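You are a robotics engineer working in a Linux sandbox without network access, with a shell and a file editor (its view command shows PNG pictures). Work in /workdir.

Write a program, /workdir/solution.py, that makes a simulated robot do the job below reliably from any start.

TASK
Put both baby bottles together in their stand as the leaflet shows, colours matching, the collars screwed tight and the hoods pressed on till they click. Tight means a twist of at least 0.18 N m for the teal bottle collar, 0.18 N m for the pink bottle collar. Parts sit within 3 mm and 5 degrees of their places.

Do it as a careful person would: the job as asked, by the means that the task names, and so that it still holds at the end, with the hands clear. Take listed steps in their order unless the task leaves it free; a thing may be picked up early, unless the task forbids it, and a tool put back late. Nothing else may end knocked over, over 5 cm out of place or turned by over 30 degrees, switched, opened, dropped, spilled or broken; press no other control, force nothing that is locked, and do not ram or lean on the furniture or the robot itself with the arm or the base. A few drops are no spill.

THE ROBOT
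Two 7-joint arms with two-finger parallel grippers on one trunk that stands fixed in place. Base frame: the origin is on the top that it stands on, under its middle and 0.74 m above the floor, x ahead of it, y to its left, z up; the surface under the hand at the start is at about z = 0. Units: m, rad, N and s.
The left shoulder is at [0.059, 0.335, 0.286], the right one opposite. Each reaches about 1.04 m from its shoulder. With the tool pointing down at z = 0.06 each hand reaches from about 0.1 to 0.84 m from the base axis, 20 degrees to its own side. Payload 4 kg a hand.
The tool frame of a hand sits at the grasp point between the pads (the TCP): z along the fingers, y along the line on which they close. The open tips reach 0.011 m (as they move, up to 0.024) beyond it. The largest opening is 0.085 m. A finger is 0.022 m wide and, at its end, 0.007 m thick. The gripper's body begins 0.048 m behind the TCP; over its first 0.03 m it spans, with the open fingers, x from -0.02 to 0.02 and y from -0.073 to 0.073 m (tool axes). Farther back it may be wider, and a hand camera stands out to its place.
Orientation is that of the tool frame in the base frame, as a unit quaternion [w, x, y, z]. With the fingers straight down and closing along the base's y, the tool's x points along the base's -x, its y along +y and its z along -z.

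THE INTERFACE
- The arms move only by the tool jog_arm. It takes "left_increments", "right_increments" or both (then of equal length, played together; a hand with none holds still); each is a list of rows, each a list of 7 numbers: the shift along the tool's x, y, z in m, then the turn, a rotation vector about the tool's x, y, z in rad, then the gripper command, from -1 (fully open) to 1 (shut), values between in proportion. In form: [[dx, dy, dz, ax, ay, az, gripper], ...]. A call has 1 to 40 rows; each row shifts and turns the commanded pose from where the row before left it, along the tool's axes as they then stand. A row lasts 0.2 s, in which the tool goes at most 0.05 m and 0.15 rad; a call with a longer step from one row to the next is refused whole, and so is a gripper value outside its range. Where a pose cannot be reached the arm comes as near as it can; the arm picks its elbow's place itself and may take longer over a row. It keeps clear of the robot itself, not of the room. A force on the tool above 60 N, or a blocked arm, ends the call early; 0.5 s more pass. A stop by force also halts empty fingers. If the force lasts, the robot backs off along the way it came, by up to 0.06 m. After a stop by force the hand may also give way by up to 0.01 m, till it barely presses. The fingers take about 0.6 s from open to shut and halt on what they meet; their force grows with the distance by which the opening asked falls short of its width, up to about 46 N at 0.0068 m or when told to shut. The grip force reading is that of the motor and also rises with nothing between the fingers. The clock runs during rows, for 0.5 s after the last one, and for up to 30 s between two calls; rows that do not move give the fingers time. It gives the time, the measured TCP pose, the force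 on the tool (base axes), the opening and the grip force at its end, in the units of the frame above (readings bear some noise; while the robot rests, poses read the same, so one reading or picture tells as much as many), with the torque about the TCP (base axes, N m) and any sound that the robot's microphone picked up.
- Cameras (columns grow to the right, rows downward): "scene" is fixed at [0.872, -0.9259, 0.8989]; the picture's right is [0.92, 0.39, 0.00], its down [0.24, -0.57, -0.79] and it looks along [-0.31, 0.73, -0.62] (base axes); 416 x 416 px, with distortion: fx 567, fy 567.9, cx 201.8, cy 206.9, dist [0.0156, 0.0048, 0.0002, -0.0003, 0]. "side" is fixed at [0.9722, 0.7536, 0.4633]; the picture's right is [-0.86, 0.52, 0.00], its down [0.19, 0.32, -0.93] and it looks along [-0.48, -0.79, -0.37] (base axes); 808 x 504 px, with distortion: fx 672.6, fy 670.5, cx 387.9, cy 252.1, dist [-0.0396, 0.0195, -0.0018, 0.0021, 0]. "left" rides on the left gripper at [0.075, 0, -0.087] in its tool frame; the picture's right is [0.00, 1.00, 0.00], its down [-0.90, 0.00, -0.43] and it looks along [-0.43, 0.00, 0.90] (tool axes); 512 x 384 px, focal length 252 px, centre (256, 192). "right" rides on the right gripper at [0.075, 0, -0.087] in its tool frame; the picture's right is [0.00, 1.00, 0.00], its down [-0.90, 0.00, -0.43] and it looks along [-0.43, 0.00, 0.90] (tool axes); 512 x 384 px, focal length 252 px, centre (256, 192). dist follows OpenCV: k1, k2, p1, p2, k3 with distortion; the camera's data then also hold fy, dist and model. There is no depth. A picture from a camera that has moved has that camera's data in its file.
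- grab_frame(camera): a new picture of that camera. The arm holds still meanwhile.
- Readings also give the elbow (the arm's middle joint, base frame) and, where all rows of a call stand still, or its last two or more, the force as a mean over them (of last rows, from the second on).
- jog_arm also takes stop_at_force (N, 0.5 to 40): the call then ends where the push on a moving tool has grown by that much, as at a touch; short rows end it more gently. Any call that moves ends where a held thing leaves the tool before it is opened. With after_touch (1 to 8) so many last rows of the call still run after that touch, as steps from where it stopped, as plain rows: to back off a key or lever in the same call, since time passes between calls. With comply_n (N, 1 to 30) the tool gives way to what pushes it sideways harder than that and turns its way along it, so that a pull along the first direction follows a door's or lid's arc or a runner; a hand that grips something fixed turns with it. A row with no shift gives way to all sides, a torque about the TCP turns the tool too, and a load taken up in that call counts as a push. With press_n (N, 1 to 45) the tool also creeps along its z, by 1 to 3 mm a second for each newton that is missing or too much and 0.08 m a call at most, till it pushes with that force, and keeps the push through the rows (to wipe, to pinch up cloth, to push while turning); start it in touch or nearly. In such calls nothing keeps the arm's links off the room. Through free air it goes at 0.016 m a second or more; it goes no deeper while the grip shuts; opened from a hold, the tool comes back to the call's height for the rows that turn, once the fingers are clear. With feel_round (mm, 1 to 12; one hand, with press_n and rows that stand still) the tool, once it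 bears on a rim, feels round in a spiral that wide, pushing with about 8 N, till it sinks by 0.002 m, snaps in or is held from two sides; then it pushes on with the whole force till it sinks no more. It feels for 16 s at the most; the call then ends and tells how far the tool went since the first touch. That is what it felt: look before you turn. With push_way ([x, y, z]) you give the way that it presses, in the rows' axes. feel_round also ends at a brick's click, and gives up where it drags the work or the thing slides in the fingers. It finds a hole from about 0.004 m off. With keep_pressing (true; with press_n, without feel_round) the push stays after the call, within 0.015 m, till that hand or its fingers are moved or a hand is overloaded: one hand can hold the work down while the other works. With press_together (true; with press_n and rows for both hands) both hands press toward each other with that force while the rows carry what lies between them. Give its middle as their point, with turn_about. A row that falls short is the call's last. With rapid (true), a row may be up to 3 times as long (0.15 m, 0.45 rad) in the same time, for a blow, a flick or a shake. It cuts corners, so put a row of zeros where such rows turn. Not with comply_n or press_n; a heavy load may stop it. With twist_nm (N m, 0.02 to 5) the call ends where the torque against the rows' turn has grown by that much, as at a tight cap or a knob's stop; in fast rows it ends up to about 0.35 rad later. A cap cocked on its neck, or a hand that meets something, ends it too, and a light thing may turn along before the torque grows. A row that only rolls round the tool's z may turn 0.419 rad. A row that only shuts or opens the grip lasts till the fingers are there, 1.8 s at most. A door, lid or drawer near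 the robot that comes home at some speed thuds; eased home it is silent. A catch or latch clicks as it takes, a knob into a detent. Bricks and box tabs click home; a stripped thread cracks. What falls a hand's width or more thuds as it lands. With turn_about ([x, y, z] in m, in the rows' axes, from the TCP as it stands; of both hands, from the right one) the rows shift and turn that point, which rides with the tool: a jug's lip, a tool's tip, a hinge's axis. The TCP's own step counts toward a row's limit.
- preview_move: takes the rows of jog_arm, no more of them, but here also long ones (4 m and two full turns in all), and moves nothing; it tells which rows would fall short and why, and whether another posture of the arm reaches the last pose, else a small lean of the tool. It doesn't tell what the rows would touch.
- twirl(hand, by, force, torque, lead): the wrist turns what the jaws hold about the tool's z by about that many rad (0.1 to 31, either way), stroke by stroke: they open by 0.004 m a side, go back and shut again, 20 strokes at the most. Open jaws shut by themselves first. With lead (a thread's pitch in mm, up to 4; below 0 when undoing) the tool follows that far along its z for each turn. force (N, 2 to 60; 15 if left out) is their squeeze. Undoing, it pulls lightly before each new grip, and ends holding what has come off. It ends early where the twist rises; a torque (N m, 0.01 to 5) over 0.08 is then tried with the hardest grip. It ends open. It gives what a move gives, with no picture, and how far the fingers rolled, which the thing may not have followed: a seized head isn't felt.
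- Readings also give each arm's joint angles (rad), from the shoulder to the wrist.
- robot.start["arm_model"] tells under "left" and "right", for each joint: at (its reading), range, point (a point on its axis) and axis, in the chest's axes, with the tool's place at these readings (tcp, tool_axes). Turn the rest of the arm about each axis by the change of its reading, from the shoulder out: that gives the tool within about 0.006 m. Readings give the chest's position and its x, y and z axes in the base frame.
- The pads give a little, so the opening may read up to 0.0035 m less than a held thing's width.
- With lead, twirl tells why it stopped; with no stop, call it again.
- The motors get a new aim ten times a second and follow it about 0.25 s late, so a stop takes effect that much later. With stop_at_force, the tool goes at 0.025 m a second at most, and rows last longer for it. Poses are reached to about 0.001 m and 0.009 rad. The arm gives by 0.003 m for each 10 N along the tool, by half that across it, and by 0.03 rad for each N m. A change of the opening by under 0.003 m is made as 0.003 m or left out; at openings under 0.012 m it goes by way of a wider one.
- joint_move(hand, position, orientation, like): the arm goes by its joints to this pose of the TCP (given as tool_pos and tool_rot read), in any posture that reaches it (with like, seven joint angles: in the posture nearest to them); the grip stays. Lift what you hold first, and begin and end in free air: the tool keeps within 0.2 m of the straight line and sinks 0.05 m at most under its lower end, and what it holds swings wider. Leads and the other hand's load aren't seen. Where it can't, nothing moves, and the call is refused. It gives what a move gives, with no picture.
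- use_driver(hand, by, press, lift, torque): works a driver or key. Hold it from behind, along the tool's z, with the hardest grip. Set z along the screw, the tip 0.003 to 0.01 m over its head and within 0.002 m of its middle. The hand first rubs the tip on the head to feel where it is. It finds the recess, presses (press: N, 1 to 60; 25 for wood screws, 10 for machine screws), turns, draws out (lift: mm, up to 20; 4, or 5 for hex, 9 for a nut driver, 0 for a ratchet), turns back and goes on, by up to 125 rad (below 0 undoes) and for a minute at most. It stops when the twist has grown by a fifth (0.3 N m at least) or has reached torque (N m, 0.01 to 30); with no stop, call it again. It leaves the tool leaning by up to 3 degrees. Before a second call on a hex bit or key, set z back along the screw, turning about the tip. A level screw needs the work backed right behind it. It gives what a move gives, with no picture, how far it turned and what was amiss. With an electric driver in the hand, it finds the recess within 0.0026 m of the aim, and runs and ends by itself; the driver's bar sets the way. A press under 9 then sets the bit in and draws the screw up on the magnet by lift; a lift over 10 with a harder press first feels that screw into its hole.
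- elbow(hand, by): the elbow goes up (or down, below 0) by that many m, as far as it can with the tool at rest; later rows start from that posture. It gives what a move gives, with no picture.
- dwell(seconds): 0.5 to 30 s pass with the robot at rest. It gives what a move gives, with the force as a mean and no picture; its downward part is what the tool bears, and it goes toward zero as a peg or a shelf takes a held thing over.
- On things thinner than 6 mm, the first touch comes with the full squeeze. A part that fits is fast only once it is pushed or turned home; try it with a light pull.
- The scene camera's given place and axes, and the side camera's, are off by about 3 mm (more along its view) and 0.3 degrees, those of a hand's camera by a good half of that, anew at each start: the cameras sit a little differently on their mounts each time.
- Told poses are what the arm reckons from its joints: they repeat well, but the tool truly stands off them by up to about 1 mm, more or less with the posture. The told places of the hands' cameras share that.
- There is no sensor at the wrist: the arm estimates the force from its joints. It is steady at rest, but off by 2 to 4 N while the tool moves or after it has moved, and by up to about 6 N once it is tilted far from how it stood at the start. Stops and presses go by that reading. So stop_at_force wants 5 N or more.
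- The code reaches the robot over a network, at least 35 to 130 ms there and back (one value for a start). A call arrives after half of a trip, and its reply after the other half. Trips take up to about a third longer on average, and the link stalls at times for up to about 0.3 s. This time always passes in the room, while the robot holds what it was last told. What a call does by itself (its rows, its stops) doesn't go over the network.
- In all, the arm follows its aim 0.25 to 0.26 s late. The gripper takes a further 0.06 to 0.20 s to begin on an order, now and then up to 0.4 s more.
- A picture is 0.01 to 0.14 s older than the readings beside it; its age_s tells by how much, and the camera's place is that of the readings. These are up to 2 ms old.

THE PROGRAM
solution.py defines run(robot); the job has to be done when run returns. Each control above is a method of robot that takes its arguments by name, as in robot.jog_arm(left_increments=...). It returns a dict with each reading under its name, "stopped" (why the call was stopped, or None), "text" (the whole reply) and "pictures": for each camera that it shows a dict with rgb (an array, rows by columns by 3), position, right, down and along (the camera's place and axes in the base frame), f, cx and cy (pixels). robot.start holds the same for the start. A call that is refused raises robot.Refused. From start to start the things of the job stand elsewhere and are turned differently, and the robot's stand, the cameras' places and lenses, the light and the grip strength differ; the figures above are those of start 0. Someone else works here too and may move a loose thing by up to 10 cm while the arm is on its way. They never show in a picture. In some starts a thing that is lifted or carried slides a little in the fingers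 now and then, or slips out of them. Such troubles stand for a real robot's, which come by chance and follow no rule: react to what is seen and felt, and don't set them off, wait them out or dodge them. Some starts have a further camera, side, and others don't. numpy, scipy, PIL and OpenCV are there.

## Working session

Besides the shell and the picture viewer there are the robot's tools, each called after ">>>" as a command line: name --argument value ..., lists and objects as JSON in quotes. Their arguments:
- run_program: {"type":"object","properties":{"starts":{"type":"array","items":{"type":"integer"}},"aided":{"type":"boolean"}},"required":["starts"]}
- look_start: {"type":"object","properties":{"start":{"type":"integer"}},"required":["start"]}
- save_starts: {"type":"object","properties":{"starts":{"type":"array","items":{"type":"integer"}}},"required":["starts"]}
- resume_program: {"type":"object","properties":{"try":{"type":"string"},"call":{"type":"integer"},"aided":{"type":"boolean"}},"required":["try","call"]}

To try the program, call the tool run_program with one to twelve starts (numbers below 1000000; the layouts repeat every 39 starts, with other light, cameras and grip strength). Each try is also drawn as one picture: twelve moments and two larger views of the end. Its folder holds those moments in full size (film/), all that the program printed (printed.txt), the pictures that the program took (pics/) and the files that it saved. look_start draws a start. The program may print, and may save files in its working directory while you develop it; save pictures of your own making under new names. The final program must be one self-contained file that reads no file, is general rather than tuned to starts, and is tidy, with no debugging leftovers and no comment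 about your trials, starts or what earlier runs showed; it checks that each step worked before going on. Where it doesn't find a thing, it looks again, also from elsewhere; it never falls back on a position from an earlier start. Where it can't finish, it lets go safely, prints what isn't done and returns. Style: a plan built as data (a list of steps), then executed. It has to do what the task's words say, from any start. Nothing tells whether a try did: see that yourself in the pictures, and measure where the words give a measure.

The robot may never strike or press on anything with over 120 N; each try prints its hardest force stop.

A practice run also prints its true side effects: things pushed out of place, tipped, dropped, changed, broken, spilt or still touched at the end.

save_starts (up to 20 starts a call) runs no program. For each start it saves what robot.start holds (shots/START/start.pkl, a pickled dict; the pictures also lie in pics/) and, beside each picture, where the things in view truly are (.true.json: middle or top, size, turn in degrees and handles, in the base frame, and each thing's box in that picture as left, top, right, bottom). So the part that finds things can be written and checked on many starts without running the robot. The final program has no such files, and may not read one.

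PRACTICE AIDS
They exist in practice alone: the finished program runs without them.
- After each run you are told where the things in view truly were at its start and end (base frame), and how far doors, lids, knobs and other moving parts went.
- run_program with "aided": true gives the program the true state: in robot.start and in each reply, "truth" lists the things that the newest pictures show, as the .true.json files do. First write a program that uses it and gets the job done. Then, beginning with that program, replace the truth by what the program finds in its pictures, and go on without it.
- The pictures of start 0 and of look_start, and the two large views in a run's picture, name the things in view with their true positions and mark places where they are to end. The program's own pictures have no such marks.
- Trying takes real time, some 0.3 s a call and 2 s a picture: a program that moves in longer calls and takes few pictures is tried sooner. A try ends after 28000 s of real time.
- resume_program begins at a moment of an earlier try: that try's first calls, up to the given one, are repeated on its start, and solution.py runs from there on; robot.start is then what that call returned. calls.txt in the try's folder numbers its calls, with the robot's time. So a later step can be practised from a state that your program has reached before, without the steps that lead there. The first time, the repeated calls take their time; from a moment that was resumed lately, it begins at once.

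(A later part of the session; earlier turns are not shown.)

```bash
cd /workdir && cat src/a_geometry.py src/b_gripper.py src/c_things.py
```

```text
"""Assemble two baby bottles in their stand: bottles, vents, nipples, collars, hoods.

Every part is a body of revolution. The hand cameras find it by its colour and fit its
outline, a small planner picks a grasp that is clear of everything else, and each step
of the plan is checked by sight, feel or sound before the next one begins.
"""
import heapq
from collections import Counter
from contextlib import suppress
from dataclasses import dataclass, field
from functools import lru_cache
from itertools import islice, product

import cv2
import numpy as np
from scipy.spatial import cKDTree
from scipy.spatial.distance import cdist
from scipy.spatial.transform import Rotation

UP = np.array([0.0, 0.0, 1.0])
MM = 0.001


# ---------------------------------------------------------------- geometry

def unit(v):
    v = np.asarray(v, float)
    return v / max(np.linalg.norm(v), 1e-12)


def turn(vector):
    """The rotation matrix of a rotation vector."""
    return cv2.Rodrigues(np.asarray(vector, float))[0]


def turn_vector(matrix):
    return Rotation.from_matrix(matrix).as_rotvec()


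def angle_between(a, b):
    return float(np.arccos(np.clip(unit(a) @ unit(b), -1, 1)))


def swing(a, b):
    """The rotation vector of the shortest turn from direction a to direction b."""
    axis = np.cross(a, b)
    if np.linalg.norm(axis) < 1e-9:
        axis = np.cross(a, np.roll(np.abs(a), 1) + [0.1, 0.0, 0.0])
    return unit(axis) * angle_between(a, b)


def frame(position=(0, 0, 0), rotation=np.eye(3)):
    pose = np.eye(4)
    pose[:3, :3], pose[:3, 3] = rotation, position
    return pose


def inverse(pose):
    return frame(-pose[:3, :3].T @ pose[:3, 3], pose[:3, :3].T)


def carry(pose, points):
    """Points given in a frame, expressed in that frame's parent."""
    return np.asarray(points) @ pose[:3, :3].T + pose[:3, 3]


def shifted(pose, shift):
    return frame(pose[:3, 3] + shift, pose[:3, :3])


def backed(pose, distance):
    """A tool pose drawn back along its own fingers."""
    return shifted(pose, -distance * pose[:3, 2])


def standing(foot, axis=UP):
    """The pose of a body of revolution with its foot and axis as given."""
    return frame(foot, turn(swing(UP, unit(axis))))


def tool_pose(position, yaw, lean=(0, 0, 0)):
    """Fingers down, turned by yaw about the vertical, then leant by a rotation vector."""
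    return frame(position, turn(lean) @ turn(UP * yaw) @ np.diag([-1.0, 1.0, -1.0]))


def yaw_and_lean(pose):
    lean = swing(-UP, pose[:3, 2])
    side = turn(-lean) @ pose[:3, 1]
    return float(np.arctan2(-side[0], side[1])), lean


def wrapped(angle):
    return (angle + np.pi) % (2 * np.pi) - np.pi
# ---------------------------------------------------------------- the gripper

FULL_OPENING = 0.085


def reach(width):
    """How far the fingertips stand beyond the TCP at this opening."""
    return np.sqrt(0.0575 ** 2 - (width / 2 - 0.0057) ** 2) - 0.033


def slab(near, far):
    """The corners of a solid between two rectangles, each (x0, x1, y0, y1, z) in mm."""
    return np.array([[(x, y, end[4]) for y in end[2:4] for x in end[:2]]
                     for end in (near, far)]).reshape(8, 3) * MM


def finger_slabs(width):
    """Pads, finger links and palm in the tool's frame."""
    pad, tip = width / 2 / MM, reach(width) / MM
    heel = (-14, 14, pad + 1, pad + 33, tip - 45)
    one = [slab((-11, 11, pad, pad + 9, tip), (-11, 11, pad, pad + 17, tip - 36)),
           slab((-13, 13, pad + 1, pad + 15, tip - 34), heel),
           slab((-19, 19, pad + 1, pad + 33, tip - 42), (-19, 19, 8, 74, -85))]
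    palm = slab((-20, 20, -30, 30, -48), (-37, 37, -42, 42, -78))
    return one + [corners * [1, -1, 1] for corners in one] + [palm]


def wrist_slabs():
    """The gripper's base, the camera and the wrist in the tool's frame."""
    return [slab((-55, 38, -42, 42, -83), (-45, 38, -42, 42, -145)),
            slab((68, 97, -45, 45, -84), (35, 97, -50, 50, -130)),
            slab((-45, 80, -50, 50, -142), (-45, 80, -50, 50, -165)),
            slab((-42, 42, -42, 42, -190), (-45, 45, -45, 45, -310))]


def lattice(corners, spacing):
    """Points that fill a slab."""
    cube = corners.reshape(2, 2, 2, 3)
    for axis in range(3):
        length = np.linalg.norm(np.diff(cube, axis=axis), axis=-1).max()
        weights = np.linspace([1, 0], [0, 1], 2 + int(length / spacing))
        cube = np.moveaxis(np.tensordot(weights, cube, (1, axis)), 0, axis)
    return cube.reshape(-1, 3)


@lru_cache(maxsize=64)
def hand_balls(width):
    """Balls (x, y, z, radius) that cover the hand, more amply the farther from its tips."""
    points = np.vstack([lattice(corners, 0.012) for corners in finger_slabs(width)]
                       + [lattice(corners, 0.03) for corners in wrist_slabs()])
    return np.c_[points, np.minimum(0.002 + 0.08 * (reach(width) - points[:, 2]), 0.012)]
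# ---------------------------------------------------------------- the things

@dataclass(frozen=True)
class Colour:
    """Ranges of tint (pink +, teal -, bare wood 0), of coolness and of brightness."""
    tint: tuple
    cool: tuple
    least_light: float
    leeway: tuple


COLOURS = {
    "pink": Colour((0.115, 0.30), (0.01, 0.07), 0.3, (0.035, 0.06)),
    "teal": Colour((-0.50, -0.21), (-0.02, 0.05), 0.2, (0.07, 0.06)),
    "pink trim": Colour((0.09, 0.30), (-0.04, 0.07), 0.4, (0.04, 0.06)),
    "teal trim": Colour((-0.50, -0.10), (-0.08, 0.04), 0.3, (0.05, 0.06)),
    "pale pink": Colour((0.055, 0.07), (0.02, 0.05), 0.7, (0.025, 0.05)),
    "pale teal": Colour((-0.12, -0.10), (0.0, 0.03), 0.7, (0.04, 0.05)),
    "blue": Colour((-0.25, -0.05), (0.18, 0.50), 0.2, (0.08, 0.09)),
    "honey": Colour((-0.03, -0.022), (-0.14, -0.06), 0.7, (0.009, 0.035)),
    "clear": Colour((-0.035, -0.015), (-0.01, 0.03), 0.7, (0.02, 0.035)),
    "paper": Colour((-0.025, -0.005), (-0.02, 0.03), 0.5, (0.02, 0.035)),
    "wood": Colour((-0.012, 0.06), (-0.30, -0.07), 0.3, (0.015, 0.025)),
}

SPOKES = np.array([(np.cos(a), np.sin(a), 0.0) for a in np.arange(36) * np.pi / 18])


def circle(radius, height):
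    return (SPOKES * radius + UP * height) * MM


@dataclass
class Border:
    """A line on a thing's surface where a colour ends, or where a dark hollow begins."""
    points: np.ndarray
    outward: np.ndarray
    facing: np.ndarray
    colour: str
    hollow: bool = False


def band(radius, low, high, colour):
    return [Border(circle(radius, height), way * UP + 0 * SPOKES, SPOKES, colour)
            for height, way in ((low, -1), (high, 1))]


def ring(offset, inner, outer, height, colour):
    return [Border(circle(radius, height) + [offset, 0, 0], way * SPOKES, UP + 0 * SPOKES, colour)
            for radius, way in ((inner, -1), (outer, 1))]


def mouth(radius, height, way, colour):
    return Border(circle(radius, height), -SPOKES, way * UP + 0 * SPOKES, colour, hollow=True)


def sheet(corners, colour):
    """The four borders of a flat sheet whose corners run anticlockwise."""
    facing = unit(np.cross(corners[1] - corners[0], corners[2] - corners[1]))
    ones = np.ones((24, 1))
    return [Border(np.linspace(a, b, 26)[1:-1], ones * unit(np.cross(b - a, facing)),
                   ones * facing, colour) for a, b in zip(corners, np.roll(corners, -1, 0))]


# Each part is a stack of convex solids, given by (radius, height) pairs in mm.
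PROFILES = {
    "bottle": [[(22.5, 0), (26, 5), (26, 79), (21, 88)], [(21, 88), (21, 98)]],
    "vent": [[(4.3, 0), (4.3, 60)], [(13, 60), (17, 66.5)], [(20.5, 66), (20.5, 68)],
             [(8.3, 68), (8.3, 81)]],
    "nipple": [[(20.5, 0), (20.5, 3)], [(15.5, 3), (15.5, 12), (14, 18.5), (10.5, 23.5), (6, 27)],
               [(5, 27), (6.2, 37), (5.3, 40), (3.7, 42)]],
    "collar": [[(26.2, 0), (27.3, 3), (27.3, 15)], [(23.5, 15), (23.5, 21)]],
    "hood": [[(27.5, 0), (26.3, 34), (24.5, 41), (20.5, 46.5), (12, 49.5), (3, 50)]],
}
HUES = ("pink", "teal")
HOLE_OFFSET = {"pink": 0.055, "teal": -0.055}
STAND_SIZE, STAND_CORNER = np.array([0.2, 0.088, 0.03]), 0.015
BOARD_TOP, HOLDER_TOP, VENT_IN_HOLDER = 0.009, 0.082, 0.022
LEAFLET_FACE = np.array([(0.0965, -0.21, 0.005), (0.0965, 0.21, 0.005),
                         (-0.0535, 0.21, 0.265), (-0.0535, -0.21, 0.265)])


STATES = ("lost", "loose", "held", "set", "seated", "fastened")


@dataclass(eq=False)
class Thing:
    """Something that is looked for; a part's pose has its origin at the foot, z up its axis.

    Its state is one of STATES; a part that is set has yet to be seen to be seated.
    """
    kind: str
    hue: str = ""
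    colour: str = ""
    borders: list = field(default_factory=list)
    pose: np.ndarray = None
    state: str = "loose"

    def __post_init__(self):
        self.name = f"{self.hue} {self.kind}".strip()
        self.profile = [np.array(solid) * MM for solid in PROFILES.get(self.kind, [])]
        self.height = max((solid[-1, 1] for solid in self.profile), default=0.0)
        self.radius = max((solid[:, 0].max() for solid in self.profile), default=0.0)
        self.squash(1.0)

    def squash(self, factor):
        """Narrow it along its own y, as the pads do to a soft part."""
        self.solids = [np.vstack([circle(r, z) for r, z in solid]) * [1, factor, 1]
                       for solid in PROFILES.get(self.kind, [])]

    def middle_at(self, pose):
        return carry(pose, UP * self.height / 2)

    @property
    def middle(self):
        return self.middle_at(self.pose)

    def has_reached(self, state):
        return STATES.index(self.state) >= STATES.index(state)

    def lowest_at(self, pose):
        return carry(pose, np.vstack(self.solids))[:, 2].min()

    def is_holstered(self, pose):
        """Whether this is a vent that stands, which it only does with its tube in something."""
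        return self.kind == "vent" and self.state != "held" and pose[2, 2] > 0.9

    def shown(self, pose, points):
        """Which of its points aren't sunk in a holder, a bottle or the stand."""
        if self.is_holstered(pose):
            return (points - pose[:3, 3]) @ pose[:3, 2] > 0.0655
        return points[:, 2] > (STAND_SIZE[2] if self.has_reached("set") else -1)

    def gap(self, points):
        """Roughly how far points are from it; below zero inside."""
        x, y, z = np.moveaxis(carry(inverse(self.pose), points), -1, 0)
        if self.kind == "stand":
            length, width, _ = STAND_SIZE / 2 - STAND_CORNER
            sideways = box_gap(np.abs(x) - length, np.abs(y) - width) - STAND_CORNER
            return box_gap(sideways, z - STAND_SIZE[2])
        if self.kind == "leaflet":
            (front, side, low), (back, _, top) = LEAFLET_FACE[1:3]
            normal = unit([top - low, front - back])
            face = (x - front) * normal[0] + (z - low) * normal[1]
            return box_gap(np.maximum.reduce([face, z - top, -front - x]), np.abs(y) - side)
        radius = np.hypot(x, y)
        return np.min([box_gap(radius - np.interp(z, solid[:, 1], solid[:, 0]),
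                               np.maximum(solid[0, 1] - z, z - solid[-1, 1]))
                       for solid in self.profile], axis=0)


def box_gap(*excesses):
    outside = np.sqrt(sum(np.maximum(excess, 0) ** 2 for excess in excesses))
    return outside + np.minimum(np.maximum.reduce(excesses), 0)


def make_stand():
    rings = [ring(HOLE_OFFSET[hue], 27.5, 33, 30, f"{hue} trim") for hue in HUES]
    return Thing("stand", borders=rings[0] + rings[1])


def make_leaflet():
    return Thing("leaflet", borders=sheet(LEAFLET_FACE, "paper"))


def make_part(kind, hue):
    colour = {"bottle": "clear", "vent": "blue", "nipple": "honey", "collar": hue,
              "hood": f"pale {hue}"}[kind]
    borders = {"bottle": band(26, 64.5, 76.5, f"{hue} trim"),
               "collar": [mouth(15.4, 21, 1, colour), mouth(23, 0, -1, colour)],
               "hood": [mouth(24, 0, -1, colour)]}.get(kind, [])
    return Thing(kind, hue, colour, borders)


@dataclass(frozen=True)
class Grip:
    """How a part is held from above: its width there, and heights for the fingertips.

    Squeezes are tried in turn till it is held. Waists are (height, width) pairs where it
    can be taken from any side, to be handed over.
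    """
    width: float
    tips: tuple
    squeezes: tuple
    waists: tuple


@dataclass(frozen=True)
class Seat:
    """Heights of a part's foot: in place, clear over its stack, and highest to let it go."""
    home: float
    clear: float
    release: float


GRIPS = {
    "bottle": Grip(0.052, (0.052, 0.062, 0.040), (0.02,),
                   ((0.028, 0.052), (0.012, 0.052), (0.045, 0.052), (0.065, 0.052))),
    "vent": Grip(0.018, (0.070,), (0.0055, 0.009), ((0.061, 0.041),)),
    "nipple": Grip(0.032, (0.005,), (0.0065, 0.011, 0.015), ((0.002, 0.041),)),
    "collar": Grip(0.055, (0.004, 0.007), (0.02,), ((0.007, 0.055),)),
    "hood": Grip(0.054, (0.017, 0.010), (0.008, 0.014), ((0.012, 0.054), (0.026, 0.053))),
}
SEATS = {
    "bottle": Seat(0.007, 0.045, 0.012),
    "vent": Seat(0.039, 0.120, 0.047),
    "nipple": Seat(0.107, 0.135, 0.119),
    "collar": Seat(0.100, 0.162, 0.109),
    "hood": Seat(0.109, 0.162, 0.117),
}
TIGHT_COLLAR = 0.094
```

```bash
cd /workdir && cat src/d_sight.py src/e_search.py
```

```text
# ---------------------------------------------------------------- pictures

def pinhole(local, focal, centre):
    return centre + focal * local[..., :2] / np.maximum(local[..., 2:], 1e-3)


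class View:
    """One picture of a hand camera, with the tool's pose and the fingers masked out."""

    def __init__(self, picture, side, tool, width):
        self.side, self.rgb = side, picture["rgb"]
        axes = np.column_stack([picture[name] for name in ("right", "down", "along")])
        self.told = frame(picture["position"], Rotation.from_matrix(axes).as_matrix())
        self.remount(np.zeros(6))
        self.focal = picture["f"]
        self.centre = np.array([picture["cx"], picture["cy"]]) - 0.5
        self.open, self.maps = np.ones(self.rgb.shape[:2], np.float32), {}
        self.hide(finger_slabs(width), tool)

    def hide(self, solids, pose):
        covered = np.zeros(self.open.shape, np.uint8)
        for corners in solids:
            fill_hull(covered, self.project(carry(pose, corners)))
        self.open *= 1 - cv2.dilate(covered, np.ones((7, 7), np.uint8))

    def remount(self, mount):
        self.mount, self.camera = mount, self.told @ frame(mount[:3], turn(mount[3:]))
        return self

    def project(self, points):
        return pinhole(carry(inverse(self.camera), points), self.focal, self.centre)

    def develop(self, balance):
        """Split the picture into tint, coolness and brightness."""
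        smooth = cv2.GaussianBlur(np.float32(self.rgb), (0, 0), 0.8)
        self.maps = dict(zip(("tint", "cool", "light"), balance.split(smooth)))
        self.maps["gloom"] = -5 * np.minimum(self.maps["light"], 1.0)
        return self

    def remoteness(self, name):
        """How far each pixel is from a colour; about 1 where it stops passing for it."""
        if name not in self.maps:
            colour, maps = COLOURS[name], self.maps
            gaps = [(maps["tint"] - np.clip(maps["tint"], *colour.tint)) / colour.leeway[0],
                    (maps["cool"] - np.clip(maps["cool"], *colour.cool)) / colour.leeway[1],
                    np.maximum(1 - maps["light"] / colour.least_light, 0) / 0.25]
            self.maps[name] = np.minimum(np.sqrt(sum(gap ** 2 for gap in gaps)), 5)
        return self.maps[name]


def likeness(remoteness):
    return 1 / (1 + remoteness ** 4)


def fill_hull(image, pixels):
    cv2.fillConvexPoly(image, cv2.convexHull(np.int32(np.clip(pixels, -4e3, 4e3).round())), 1)


def sample(image, pixels):
    flat = np.float32(pixels).reshape(-1, 2)
    grid = np.resize(flat, (len(flat) // 1024 + 1, 1024, 2))
    values = cv2.remap(image, grid, None, cv2.INTER_LINEAR)
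    return values.ravel()[:len(flat)].reshape(pixels.shape[:-1])


class Balance:
    """One camera's white balance: paper is to be grey, and the table to have no tint."""

    def __init__(self, views):
        table = np.mgrid[0.35:0.64:0.005, -0.35:0.35:0.005, 0:1].reshape(3, -1).T
        seen = []
        for view in views:
            pixels = view.project(table)
            columns, rows = pixels[sample(view.open, pixels) > 0.99].astype(int).T
            seen.append(np.log(view.rgb[rows, columns] + 1.0))
        seen = np.vstack(seen)
        level = seen.mean(axis=1, keepdims=True)
        self.wood = np.exp(np.median(seen - level, axis=0) + np.median(level))
        self.gains = np.array([1.39, 1.11, 0.7]) / self.wood
        colours = np.vstack([cv2.blur(view.rgb, (5, 5))[view.open > 0][::7] for view in views])
        tint, cool, light = self.split(colours)
        pale = (np.abs(tint + 0.025) < 0.02) & (np.abs(cool - 0.01) < 0.1) & (light > 0.6)
        if pale.sum() > 200:
            pale &= cool > np.percentile(cool[pale], 85) - 0.04
            self.gains = 1 / np.median(colours[pale], axis=0)

    def split(self, colours):
        def hue(values):
            red, green, blue = np.moveaxis(np.float32(values * self.gains), -1, 0)
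            total = red + green + blue + 0.01
            return (red - green + 0.465 * (blue - green)) / total, (blue - green) / total, total

        (tint, cool, total), (wood_tint, _, wood_total) = hue(colours), hue(self.wood)
        return tint - np.float32(wood_tint), cool, total / np.float32(wood_total)


# ---------------------------------------------------------------- fitting outlines

@dataclass
class Trace:
    """Points of a thing that should lie on an edge in one picture."""
    points: np.ndarray
    pixels: np.ndarray
    normals: np.ndarray
    colour: str
    hollow: bool = False

    def only(self, keep):
        return Trace(self.points[keep], self.pixels[keep], self.normals[keep],
                     self.colour, self.hollow)


def quarter_turned(tangents):
    return tangents[:, ::-1] * [1, -1] / (np.linalg.norm(tangents, axis=1)[:, None] + 1e-9)


def within(hull, pixels):
    normals = quarter_turned(np.roll(hull, -1, axis=0) - hull)
    return (pixels @ normals.T - (hull * normals).sum(axis=1)).max(axis=1) < 0.5


def silhouette(thing, pose, view):
    """The rim of each solid as a camera sees it, less what the other solids cover."""
    hulls, rims = [], []
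    for solid in thing.solids:
        points = carry(pose, solid)
        pixels = view.project(points)
        order = cv2.convexHull(np.float32(pixels), returnPoints=False).ravel()
        hulls.append(pixels[order])
        loop = np.r_[order, order[0]]
        sides = np.diff(pixels[loop], axis=0)
        run = np.r_[0, np.cumsum(np.linalg.norm(sides, axis=1))]
        stops = np.arange(0, run[-1], max(3.0, run[-1] / 80))
        side = np.searchsorted(run, stops, "right") - 1
        part = ((stops - run[side]) / (run[side + 1] - run[side]))[:, None]
        rims.append(Trace(points[loop[side]] * (1 - part) + points[loop[side + 1]] * part,
                          pixels[loop[side]] + sides[side] * part,
                          quarter_turned(sides[side]), thing.colour))
    for rim, own in zip(rims, hulls):
        covered = [within(hull, rim.pixels + rim.normals) for hull in hulls if hull is not own]
        yield rim.only(~np.any(covered, axis=0)) if covered else rim


def traces(thing, pose, view):
    yield from silhouette(thing, pose, view)
    for border in thing.borders:
        points, facing = carry(pose, border.points), border.facing @ pose[:3, :3].T
        rays = view.camera[:3, 3] - points
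        pixels = view.project(points)
        along = np.cross(border.outward @ pose[:3, :3].T, facing)
        normals = quarter_turned(view.project(points + along * MM) - pixels)
        faces = (rays * facing).sum(axis=1) > 0.2 * np.linalg.norm(rays, axis=1)
        yield Trace(points, pixels, normals, border.colour, border.hollow).only(faces)


def find_edges(trace, view, span):
    """How far along its normal each point's edge lies, in pixels, and how clear it is."""
    steps = np.arange(-span - 2, span + 3)
    pixels = trace.pixels[:, None] + trace.normals[:, None] * steps[:, None]
    remote = sample(view.remoteness(trace.colour), pixels)
    signal = sample(view.maps["gloom"], pixels) if trace.hollow else remote
    rise = signal[:, 3:-1] - signal[:, 1:-3] + 0.5 * (signal[:, 4:] - signal[:, :-4])
    clarity = np.tanh(np.maximum(rise, 0) / 1.5) * sample(view.open, pixels)[:, 2:-2]
    clarity *= likeness(np.minimum(remote[:, :-4], remote[:, 1:-3]))
    peaks = (rise[:, 1:-1] >= rise[:, :-2]) & (rise[:, 1:-1] > rise[:, 2:])
    merit = clarity[:, 1:-1] * peaks * np.exp(-0.5 * (steps[3:-3] / span) ** 2)
    rows, best = np.arange(len(merit)), merit.argmax(axis=1) + 1
    before, at, after = (rise[rows, best + shift] for shift in (-1, 0, 1))
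    fraction = np.clip(0.5 * (after - before) / np.maximum(2 * at - before - after, 1e-6), -1, 1)
    return best - span + fraction, clarity[rows, best] * peaks[rows, best - 1]


def cover_of(view, others, thing, pose):
    """The pixels where something else stands in front of a thing."""
    cover = np.zeros(view.open.shape, np.uint8)
    eye = view.camera[:3, 3]
    distance = np.linalg.norm(thing.middle_at(pose) - eye)
    for other in others:
        if other is not thing and np.linalg.norm(other.middle - eye) < distance:
            for solid in other.solids:
                fill_hull(cover, view.project(carry(other.pose, solid)))
    return view.open * (1 - cv2.dilate(cover, np.ones((5, 5), np.uint8)))


def measure(thing, pose, view, visible, span):
    """The visible points of a thing, their normals, and the offset and clarity of their edges."""
    found = [(np.empty((0, 3)), np.empty((0, 2)), np.empty(0), np.empty(0))]
    for trace in traces(thing, pose, view):
        seen = sample(visible, trace.pixels) > 0.99
        trace = trace.only(seen & thing.shown(pose, trace.points))
        if len(trace.points):
            found.append((trace.points, trace.normals, *find_edges(trace, view, span)))
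    return [np.concatenate(column) for column in zip(*found)]


def slopes(view, points, normals, pivot):
    """Pixels along each normal for a shift of the points, and for a turn about the pivot."""
    local = carry(inverse(view.camera), points)
    depth = np.maximum(local[:, 2:], 1e-3)
    pull = np.c_[normals, -(normals * local[:, :2]).sum(axis=1) / depth[:, 0]]
    pull = (view.focal * pull / depth) @ view.camera[:3, :3].T
    return np.c_[pull, np.cross(points - pivot, pull)]


def evidence(thing, pose, view, visible, span, pivot):
    """The normal equations of one view for a thing's motion, and how many points met an edge.

    The view itself may be a little out of place, and may show edges a little swollen.
    """
    points, normals, offsets, clarity = measure(thing, pose, view, visible, span)
    rows = slopes(view, points, normals, pivot)
    rows = np.c_[rows, rows[:, :3] * 0.6 * MM, np.full(len(rows), 0.6)]
    weights = clarity / (1 + (3 * offsets / span) ** 2)
    full, pull = rows.T @ (rows * weights[:, None]), rows.T @ (weights * offsets)
    excuse = full[:6, 6:] @ np.linalg.inv(full[6:, 6:] + np.eye(4))
    return (full[:6, :6] - excuse @ full[6:, :6], pull[:6] - excuse @ pull[6:],
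            np.array([clarity @ (np.abs(offsets) < 2), len(offsets)]))


def in_view(view, thing, pose):
    points = np.vstack(thing.solids + [border.points for border in thing.borders])[::5]
    return sample(view.open, view.project(carry(pose, points))).mean() > 0.15


@dataclass
class Fit:
    """A pose, the share of the outline that met an edge, and how many points that was."""
    pose: np.ndarray
    support: float
    points: float


def fit(thing, start, views, spread, others=(), spans=(10, 8, 6, 4, 3, 3), axes=np.eye(3),
        riders=()):
    """Draw a thing's outline onto the edges, within a spread along and about the given axes.

    Riders are parts that sit on it; they move along, and their outlines count too.
    """
    members = [(thing, start)] + [(rider, rider.pose) for rider in riders]
    sightings = [(member, pose, view, cover_of(view, others, member, pose))
                 for member, pose in members for view in views if in_view(view, member, pose)]
    basis = np.kron(np.eye(2), axes)
    stiffness = basis @ np.diag(1 / np.square(spread)) @ basis.T
    centre, motion, met, count = thing.middle_at(start), np.eye(4), 0, 0
    for span in spans if sightings else ():
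        pivot = carry(motion, centre)
        terms = [evidence(member, motion @ pose, view, visible, span, pivot)
                 for member, pose, view, visible in sightings]
        matrix, vector, (met, count) = (sum(column) for column in zip(*terms))
        moved = np.r_[pivot - centre, turn_vector(motion[:3, :3])]
        step = np.linalg.solve(matrix + stiffness, vector - stiffness @ moved)
        motion = frame(pivot + step[:3], turn(step[3:])) @ frame(-pivot) @ motion
    return Fit(motion @ start, met / max(count, 1), met)


def mount_error(views, things, spreads):
    """How one camera sits off its told place, from things seen with the hand turned about."""
    matrix = np.diag(1 / np.square([0.001, 0.001, 0.002, 0.002, 0.002, 0.003]))
    vector = -matrix @ views[0].mount
    for thing, spread in zip(things, spreads):
        joint, pull = np.diag(np.r_[1 / np.square(spread), np.zeros(6)]), np.zeros(12)
        for view in views:
            if in_view(view, thing, thing.pose):
                visible = cover_of(view, things, thing, thing.pose)
                block, push, _ = evidence(thing, thing.pose, view, visible, 4, thing.middle)
                axes = view.camera[:3, :3]
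                lever = np.cross(axes.T, thing.middle - view.camera[:3, 3]).T
                link = np.c_[np.eye(6), -np.block([[axes, lever], [0 * axes, axes]])]
                joint, pull = joint + link.T @ block @ link, pull + link.T @ push
        excuse = joint[6:, :6] @ np.linalg.inv(joint[:6, :6])
        matrix = matrix + joint[6:, 6:] - excuse @ joint[:6, 6:]
        vector = vector + pull[6:] - excuse @ pull[:6]
    return views[0].mount + np.linalg.solve(matrix, vector)
# ---------------------------------------------------------------- searching

CELL, LAYER = 0.005, 0.006
FREE = (0.01, 0.01, 0.004, 0.3, 0.3, 0.3)
RESTING = (0.01, 0.01, 0.0007, 0.1, 0.1, 0.1)
LEVEL = (0.01, 0.01, 0.0003, 0.002, 0.002, 0.2)
RESTING_TILTS = {"bottle": (90, 55), "vent": (77,), "nipple": (112,), "collar": (90,),
                 "hood": (96,)}
PROPPED_TILTS = (35, 70, 110, 145)


class Volume:
    """The space over the table, each cell with the colours that the views show there."""

    def __init__(self, views, low=(0.0, -0.7), high=(1.0, 0.7), top=0.11):
        self.views, self.low, self.shares, self.forgetful = views, np.array(low), {}, False
        cells = np.mgrid[0:top:LAYER, low[0]:high[0]:CELL, low[1]:high[1]:CELL]
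        self.cells = np.float32(np.stack([cells[1], cells[2], cells[0]], axis=-1))
        self.pixels = [np.float32(view.project(self.cells)) for view in views]
        self.seen = sum(sample(view.open, pixels) for view, pixels in zip(views, self.pixels))

    def share(self, colour):
        if colour not in self.shares:
            votes = sum(sample(likeness(view.remoteness(colour)) * view.open, pixels)
                        for view, pixels in zip(self.views, self.pixels))
            self.shares[colour] = votes / (self.seen + 0.5)
        return self.shares[colour]

    def forget(self, cells):
        self.seen = np.where(cells, 1e3, self.seen)
        self.shares, self.forgetful = {}, True

    def mean_share(self, colour, points, layers):
        """For every cell of the lowest layers, the mean share of a colour at points set there."""
        share = self.share(colour)
        total = np.zeros((layers, *share.shape[1:]), np.float32)
        steps = np.round(points / [CELL, CELL, LAYER]).astype(int)
        steps = steps[steps[:, 2] < len(share)]
        _, rows, columns = total.shape
        for x, y, z in steps:
            block = share[max(z, 0):][:layers, max(x, 0):rows + x, max(y, 0):columns + y]
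            total[:len(block), max(-x, 0):rows - x, max(-y, 0):columns - y] += block
        return total / max(len(steps), 1)


def probes(thing, pose):
    """By colour, points that should show it and points round about that should not."""
    groups = {}
    if thing.solids:
        levels = np.vstack([np.linspace(solid[0], solid[-1], 2 + int(np.ptp(solid[:, 1]) / 0.02))
                            for solid in thing.profile]) / MM
        groups[thing.colour] = [[circle(0.7 * r, z)[::6] for r, z in levels],
                                [circle(r + 14, z)[::6] for r, z in levels]]
    for border in thing.borders:
        if border.hollow and (pose[:3, :3] @ border.facing[0])[2] < 0.5:
            continue
        inside, outside = groups.setdefault(border.colour, [[], []])
        inside.append((border.points - 0.003 * border.outward)[::2])
        outside.append((border.points + 0.014 * border.outward)[::2])
    for colour, sides in groups.items():
        sides = [carry(pose, np.vstack(points)) for points in sides]
        yield colour, *(points[thing.shown(pose, points)] for points in sides)


def resting_poses(thing, propped):
    """The ways in which a thing may rest, by itself or also propped, over the origin."""
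    if not thing.solids:
        return [frame(rotation=turn(UP * yaw)) for yaw in np.radians(np.arange(0, 360, 4))]
    axes = [UP, -UP] + [np.sin(tilt) * spoke + np.cos(tilt) * UP for spoke in SPOKES[::2]
                        for tilt in np.radians(RESTING_TILTS[thing.kind])]
    axes += [np.sin(tilt) * spoke + np.cos(tilt) * UP for spoke in SPOKES[::4]
             for tilt in np.radians(PROPPED_TILTS) if propped]
    poses = [standing(-axis * thing.height / 2, axis) for axis in axes]
    return [shifted(pose, UP * ((VENT_IN_HOLDER if thing.is_holstered(pose) else 0.005)
                                - thing.lowest_at(pose))) for pose in poses]


def guesses(thing, volume, count, others, perches):
    """The likeliest poses of a thing by colour alone, no two of them alike."""
    found, free = [], perches.copy()
    for other in others:
        if other is not thing and other.solids and thing.solids:
            offsets = volume.cells[:len(free)] - other.middle
            free &= ((np.linalg.norm(offsets[..., :2], axis=-1) > other.radius + 0.4 * thing.radius)
                     | (offsets[..., 2] > other.height / 2 - 0.02))
    for pose in resting_poses(thing, len(free) > 1):
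        scores = free * np.prod([np.maximum(volume.mean_share(colour, inside, len(free))
                                            - 0.7 * volume.mean_share(colour, outside, len(free)), 0)
                                 + 0.08 * (colour != thing.colour and bool(thing.solids))
                                 for colour, inside, outside in probes(thing, pose)], axis=0)
        for _ in range(3):
            z, x, y = np.unravel_index(scores.argmax(), scores.shape)
            found.append((scores[z, x, y], shifted(pose, volume.cells[z, x, y])))
            scores[:, max(x - 8, 0):x + 9, max(y - 8, 0):y + 9] = 0
    kept, axis = [], 2 if thing.solids else 0
    for score, pose in sorted(found, key=lambda entry: -entry[0]):
        near = [other for _, other in kept
                if np.linalg.norm(thing.middle_at(pose) - thing.middle_at(other)) < 0.04]
        alike = any(angle_between(pose[:3, axis], other[:3, axis]) < 0.55 for other in near)
        if score > 0 and len(kept) < count and len(near) < 4 and not alike:
            kept.append((score, pose))
    return kept


def grounded(thing, pose):
    """The nearest pose in which a part truly rests, and how freely it may leave that pose."""
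    if not thing.solids:
        return frame(pose[:3, 3] * [1, 1, 0], turn(turn_vector(pose[:3, :3]) * UP)), LEVEL
    floors = np.array([VENT_IN_HOLDER] if thing.is_holstered(pose) else [0, BOARD_TOP])
    if thing.lowest_at(pose) > floors.max() + 0.01:
        return pose, FREE
    spread, axis = RESTING, pose[:3, 2]
    if thing.is_holstered(pose) or abs(axis[2]) > np.cos(np.radians(4)):
        axis = UP * np.sign(axis[2])
        pose, spread = standing(thing.middle_at(pose) - axis * thing.height / 2, axis), LEVEL
    return shifted(pose, UP * min(floors - thing.lowest_at(pose), key=abs)), spread


def rest(thing, start, views, others=()):
    """Fit a thing that lies or stands about, on the table unless it is clearly propped up."""
    loose = fit(thing, start, views, FREE if thing.solids else LEVEL, others)
    pose, spread = grounded(thing, loose.pose)
    lying = fit(thing, pose, views, spread, others, spans=(4, 3, 3))
    return loose if loose.support > lying.support + 0.15 else lying


def search(thing, volume, others, perches):
    """The best fit of a thing with its underside in one of some cells, or None."""
    best, best_merit = None, 0
    for score, pose in guesses(thing, volume, 12, others, perches):
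        if 0.8 * score ** 0.5 < best_merit:
            break
        found = rest(thing, pose, volume.views, others)
        upright = not thing.solids or found.pose[2, 2] > 0.8
        merit = found.support * score ** 0.5 * (1.0 if upright else 0.85)
        if found.support > 0.4 and found.points > 25 and merit > best_merit:
            best, best_merit = found, merit
    return best
```

```bash
cd /workdir && cat src/f_arm.py src/g_scene.py
```

```text
# ---------------------------------------------------------------- the arms

LEAST_ELBOW_BEND = 0.25
GIVE = 0.0004
EASY_POSTURE = np.array([0.0, 0.45, 0.0, 1.3, 0.0, 1.4, 0.0])


class Setback(Exception):
    """Something went wrong that a fresh look and another try may mend."""


class Chain:
    """The kinematics of one arm, to foresee where its joints and links will go."""

    def __init__(self, model, chest):
        self.zero = np.array(model["at"])
        self.limits = np.array(model["range"])
        self.limits[3, 0] = LEAST_ELBOW_BEND
        self.points = carry(chest, model["point"])
        self.axes = np.array([unit(axis) for axis in model["axis"]]) @ chest[:3, :3].T
        self.tool = chest @ frame(model["tcp"], np.array(model["tool_axes"]).T)

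    def forward(self, joints):
        """The tool's pose, and a point on and the direction of each joint's axis."""
        moved, points, axes = np.eye(4), np.empty((7, 3)), np.empty((7, 3))
        for i, change in enumerate(joints - self.zero):
            points[i], axes[i] = carry(moved, self.points[i]), moved[:3, :3] @ self.axes[i]
            rotation = turn(self.axes[i] * change)
            moved = moved @ frame(self.points[i] - rotation @ self.points[i], rotation)
        return moved @ self.tool, points, axes

    def follow(self, joints, poses):
        """The joint angles along a path, or None where the arm can't keep to it."""
        least_slack, trail = np.minimum(0.15, self.slack(joints) - 0.03), [joints]
        for pose in poses:
            for _ in range(6):
                tool, points, axes = self.forward(joints)
                spin = cv2.Rodrigues(pose[:3, :3] @ tool[:3, :3].T)[0].ravel()
                error = np.r_[pose[:3, 3] - tool[:3, 3], spin]
                if np.abs(error).max() < 0.002:
                    break
                jacobian = np.vstack([np.cross(axes, tool[:3, 3] - points).T, axes.T])
                step = np.linalg.solve(jacobian @ jacobian.T + 1e-4 * np.eye(6), error)
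                joints = joints + jacobian.T @ step
            else:
                return None
            if (self.slack(joints) < least_slack).any() or np.abs(joints - trail[-1]).max() > 0.6:
                return None
            trail.append(joints)
        return trail[1:]

    def slack(self, joints):
        """How far each joint is from the nearer end of its range."""
        return np.minimum(joints - self.limits[:, 0], self.limits[:, 1] - joints)

    def link_balls(self, joints):
        """Balls that cover the arm from its shoulder to its wrist."""
        shoulder, elbow, wrist = self.forward(joints)[1][[1, 3, 5]]
        points = np.vstack([np.linspace(shoulder, elbow, 8), np.linspace(elbow, wrist, 7)])
        return np.c_[points, np.full(len(points), 0.06)]


def glide(start, goal, laps=0, stride=0.045):
    """Poses one row apart from start to goal; laps adds full turns about the vertical."""
    (yaw, lean), (last_yaw, last_lean) = yaw_and_lean(start), yaw_and_lean(goal)
    spin = wrapped(last_yaw - yaw) + 2 * np.pi * laps
    shift, sway = goal[:3, 3] - start[:3, 3], np.linalg.norm(last_lean - lean)
    rotation = np.hypot(spin, sway) + 0.5 * min(abs(spin), sway)
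    count = max(1, int(np.ceil(max(np.linalg.norm(shift) / stride, rotation / 0.14))))
    return [tool_pose(start[:3, 3] + shift * s, yaw + spin * s, lean + (last_lean - lean) * s)
            for s in np.arange(1, count + 1) / count]


def through(poses):
    """Poses one row apart along a line of waypoints."""
    return [pose for start, goal in zip(poses, poses[1:]) if not np.allclose(start, goal)
            for pose in glide(start, goal)]


def rolled(start, angle, pace):
    """Poses one row apart that turn a tool about its own z."""
    count = max(1, int(np.ceil(abs(angle) / pace)))
    return [start @ frame(rotation=turn(UP * angle * (i + 1) / count)) for i in range(count)]


class Arm:
    """One arm: its latest readings, and the part that it holds with its pose in the tool."""

    def __init__(self, rig, side):
        self.rig, self.side, self.outward = rig, side, 1 if side == "left" else -1
        start = rig.robot.start
        chest = frame(start["chest position"], np.array(start["chest axes"]).T)
        self.chain = Chain(start["arm_model"][side], chest)
        self.shoulder = self.chain.points[1]
        self.asked, self.load, self.seat, self.girth = FULL_OPENING, None, None, 0.0

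    def reading(self, name):
        return np.array(self.rig.reply[f"{self.side}_{name}"])

    @property
    def pose(self):
        w, *vector = self.reading("tool_rot")
        angle = 2 * np.arctan2(np.linalg.norm(vector), w)
        return frame(self.reading("tool_pos"), turn(unit(vector) * angle))

    @property
    def yaw(self):
        return yaw_and_lean(self.pose)[0]

    @property
    def width(self):
        return float(self.reading("grip_width"))

    @property
    def joints(self):
        return self.reading("joint angles")

    def is_gripping(self, force=1.0):
        return self.width > 0.011 and self.reading("grasp_force") > force

    def rows(self, poses):
        grip = float(np.clip(1 - 2 * self.asked / FULL_OPENING, -1, 1))
        steps = [inverse(before) @ after for before, after in zip([self.pose] + poses, poses)]
        return [[*map(float, step[:3, 3]), *map(float, turn_vector(step[:3, :3])), grip]
                for step in steps]

    def play(self, poses, **options):
        return self.rig.play({self: poses}, **options)

    def move(self, poses):
        self.rig.move({self: poses})

    def open_to(self, width):
        self.asked = float(np.clip(width, 0, FULL_OPENING))
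        self.play([self.pose])

    def square_up(self):
        """Undo the drift of the elbow to one side, with the tool in free air."""
        if abs(self.joints[2]) > 0.35 or self.joints[1] < 0:
            x, y, _ = self.pose[:3, 3] - self.shoulder
            like = EASY_POSTURE.copy()
            like[0] = np.arctan2(y, x) * self.chain.axes[0, 2]
            with suppress(self.rig.robot.Refused):
                self.rig.reply = self.rig.robot.joint_move(
                    hand=self.side, position=self.reading("tool_pos").tolist(),
                    orientation=self.reading("tool_rot").tolist(), like=like.tolist())

    def grip(self, part, girth):
        """Shut the fingers till they hold a part; returns whether they do."""
        for squeeze in GRIPS[part.kind].squeezes:
            if not self.is_gripping(2.0):
                self.open_to(girth - squeeze)
        self.girth = girth
        return self.is_gripping()

    def take(self, part, seat):
        self.load, self.seat, part.state = part, seat, "held"

    def unload(self, state):
        """Stop counting on the part in the fingers."""
        part, self.load = self.load, None
        part.state = state
        part.squash(1.0)
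        return part

    def follow_load(self):
        if self.load:
            self.load.pose = self.pose @ self.seat
            if not self.is_gripping():
                raise Setback(f"the {self.unload('lost').name} slipped out of the fingers")

    def press(self, poses, force):
        """Push along the fingers through some poses, yielding to any sideways load."""
        sideways = self.reading("force") * [1, 1, 0] * GIVE / 2
        self.play([shifted(pose, sideways) for pose in poses], press_n=force)

    def ease_off(self):
        """Take back as much as the arm gave under a push."""
        for _ in range(8):
            if self.reading("force")[2] < 5:
                break
            self.play([shifted(self.pose, self.reading("force") * GIVE * [0.5, 0.5, 1])])

    def feel_towards(self, goal, stride=0.004):
        """Go straight on till something is touched; returns how far short of the goal that was."""
        for force in (6, 7):
            stopped = self.play(glide(self.pose, goal, stride=stride), stop_at_force=force)
            short = float(np.linalg.norm(goal[:3, 3] - self.pose[:3, 3]))
            if not stopped or short < 0.015:
                break
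        return short

    def feel_round(self):
        """Feel round on a rim for the way down."""
        self.play([self.pose] * 10, press_n=10, feel_round=4, push_way=(-self.pose[2, :3]).tolist())
        self.ease_off()


class Rig:
    """The robot's two arms behind one stream of replies."""

    def __init__(self, robot):
        self.robot, self.reply = robot, robot.start
        self.arms = [Arm(self, side) for side in ("left", "right")]

    def other(self, arm):
        return self.arms[1 - self.arms.index(arm)]

    def play(self, paths, **options):
        """Take arms through their poses together; returns why that stopped, or None."""
        count = max(len(poses) for poses in paths.values())
        paths = {arm: poses + poses[-1:] * (count - len(poses)) for arm, poses in paths.items()}
        for first in range(0, count, 40):
            parts = {arm: poses[first:first + 40] for arm, poses in paths.items()}
            rows = {f"{arm.side}_increments": arm.rows(poses) for arm, poses in parts.items()}
            try:
                self.reply = self.robot.jog_arm(**rows, **options)
            except self.robot.Refused as refusal:
                raise Setback(f"a move was refused: {refusal}") from refusal
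            for arm in self.arms:
                arm.follow_load()
            if self.reply["stopped"]:
                return self.reply["stopped"]
            for arm, poses in parts.items():
                miss = inverse(arm.pose) @ poses[-1]
                astray = np.linalg.norm(miss[:3, 3]) > 0.012 and "press_n" not in options
                if astray or np.linalg.norm(turn_vector(miss[:3, :3])) > 0.1:
                    return f"the {arm.side} arm fell short"
        return None

    def move(self, paths):
        """Take arms through free air, and let them settle."""
        stopped = self.play({arm: poses + poses[-1:] for arm, poses in paths.items()})
        if stopped:
            raise Setback(stopped)
# ---------------------------------------------------------------- the scene

FAR = 0.05
CLUTTER_TOP = 0.1
ROBOT_POSTS = [(0.0, 0.0, 0.04, 0.3), (0.06, 0.33, 0.05, 0.25), (0.06, -0.33, 0.05, 0.25)]


class Scene:
    """Where everything on the table is believed to be."""

    def __init__(self):
        self.leaflet, self.stand = make_leaflet(), make_stand()
        self.parts = {(kind, hue): make_part(kind, hue) for kind in PROFILES for hue in HUES}
        self.holders, self.bumps, self.ghosts = {}, [], []
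        self.clutter = None

    def located(self):
        """The parts that stand or lie at a known place."""
        return [part for part in self.parts.values()
                if part.pose is not None and part.state not in ("lost", "held")]

    def stack(self, hue):
        return [part for part in self.located() if part.hue == hue and part.has_reached("set")]

    def place_of(self, part):
        """The pose that a part has when it sits in the stand."""
        tight = part.kind == "collar" and part.state == "fastened"
        height = TIGHT_COLLAR if tight else SEATS[part.kind].home
        return standing(carry(self.stand.pose, [HOLE_OFFSET[part.hue], 0, height]))

    def put(self, thing, pose):
        """Take note of where a loose thing is, and of what goes with it."""
        thing.pose, thing.state = pose, "loose"
        if thing is self.stand:
            for part in self.located():
                if part.has_reached("set"):
                    part.pose = self.place_of(part)
        elif thing.is_holstered(pose) and abs(pose[2, 3] - VENT_IN_HOLDER) < 0.005:
            self.holders[thing] = (*pose[:2, 3], 0.029, HOLDER_TOP)

    def sort_twins(self):
        """Vents and nipples are alike; each goes with the hue whose parts are nearer."""
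        for kind in ("vent", "nipple"):
            twins = [self.parts[kind, hue] for hue in HUES]
            lean = [np.mean([np.linalg.norm(part.middle - twin.middle) * HOLE_OFFSET[part.hue]
                             for part in self.located() if part.kind not in ("vent", "nipple")])
                    if twin.pose is not None else 0 for twin in twins]
            if lean[0] > lean[1]:
                twins[0].pose, twins[1].pose = twins[1].pose, twins[0].pose

    def map_clutter(self, views):
        """Take for clutter whatever isn't wood at a hand's height, and isn't a known thing."""
        for view, part in product(views, self.located()):
            view.hide(part.solids, part.pose)
        for view in views:
            view.hide([LEAFLET_FACE], self.leaflet.pose)
        volume, level = Volume(views), round(0.066 / LAYER)
        filled = (volume.share("wood")[level] < 0.15) & (volume.seen[level] > 1.5)
        filled &= self.gap(volume.cells[level]) > 0.02
        filled = cv2.morphologyEx(np.uint8(filled), cv2.MORPH_OPEN, np.ones((3, 3), np.uint8))
        self.clutter = volume.low, CELL * cv2.distanceTransform(1 - filled, cv2.DIST_L2, 5)

    def clutter_gap(self, points):
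        if self.clutter is None:
            return points[..., 2] - CLUTTER_TOP
        low, distances = self.clutter
        sideways = sample(distances, ((points[..., :2] - low) / CELL)[..., ::-1])
        return box_gap(sideways - CELL, points[..., 2] - CLUTTER_TOP)

    def hazard(self, point):
        """From 0 to 1, how near to the stand or the leaflet a part would fall from a point."""
        below = point * [1, 1, 0] + UP * 0.02
        return max(1 - min(self.stand.gap(below), self.leaflet.gap(below)) / 0.07, 0)

    def gap(self, points, without=None):
        """How far points are from all that is known to be on the table, up to FAR."""
        gaps = np.where(points[..., 2] > 0.001, FAR, -FAR)
        for x, y, radius, top in ROBOT_POSTS + self.bumps + list(self.holders.values()):
            sideways = np.hypot(points[..., 0] - x, points[..., 1] - y) - radius
            gaps = np.minimum(gaps, np.maximum(sideways, points[..., 2] - top))
        for thing in [self.leaflet, self.stand] + self.located():
            if thing is not without and thing.pose is not None:
                extent = thing.height / 2 + thing.radius if thing.solids else 0.32
                near = np.square(points - thing.middle).sum(axis=-1) < (extent + FAR) ** 2
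                gaps[near] = np.minimum(gaps[near], thing.gap(points[near]))
        return gaps
```

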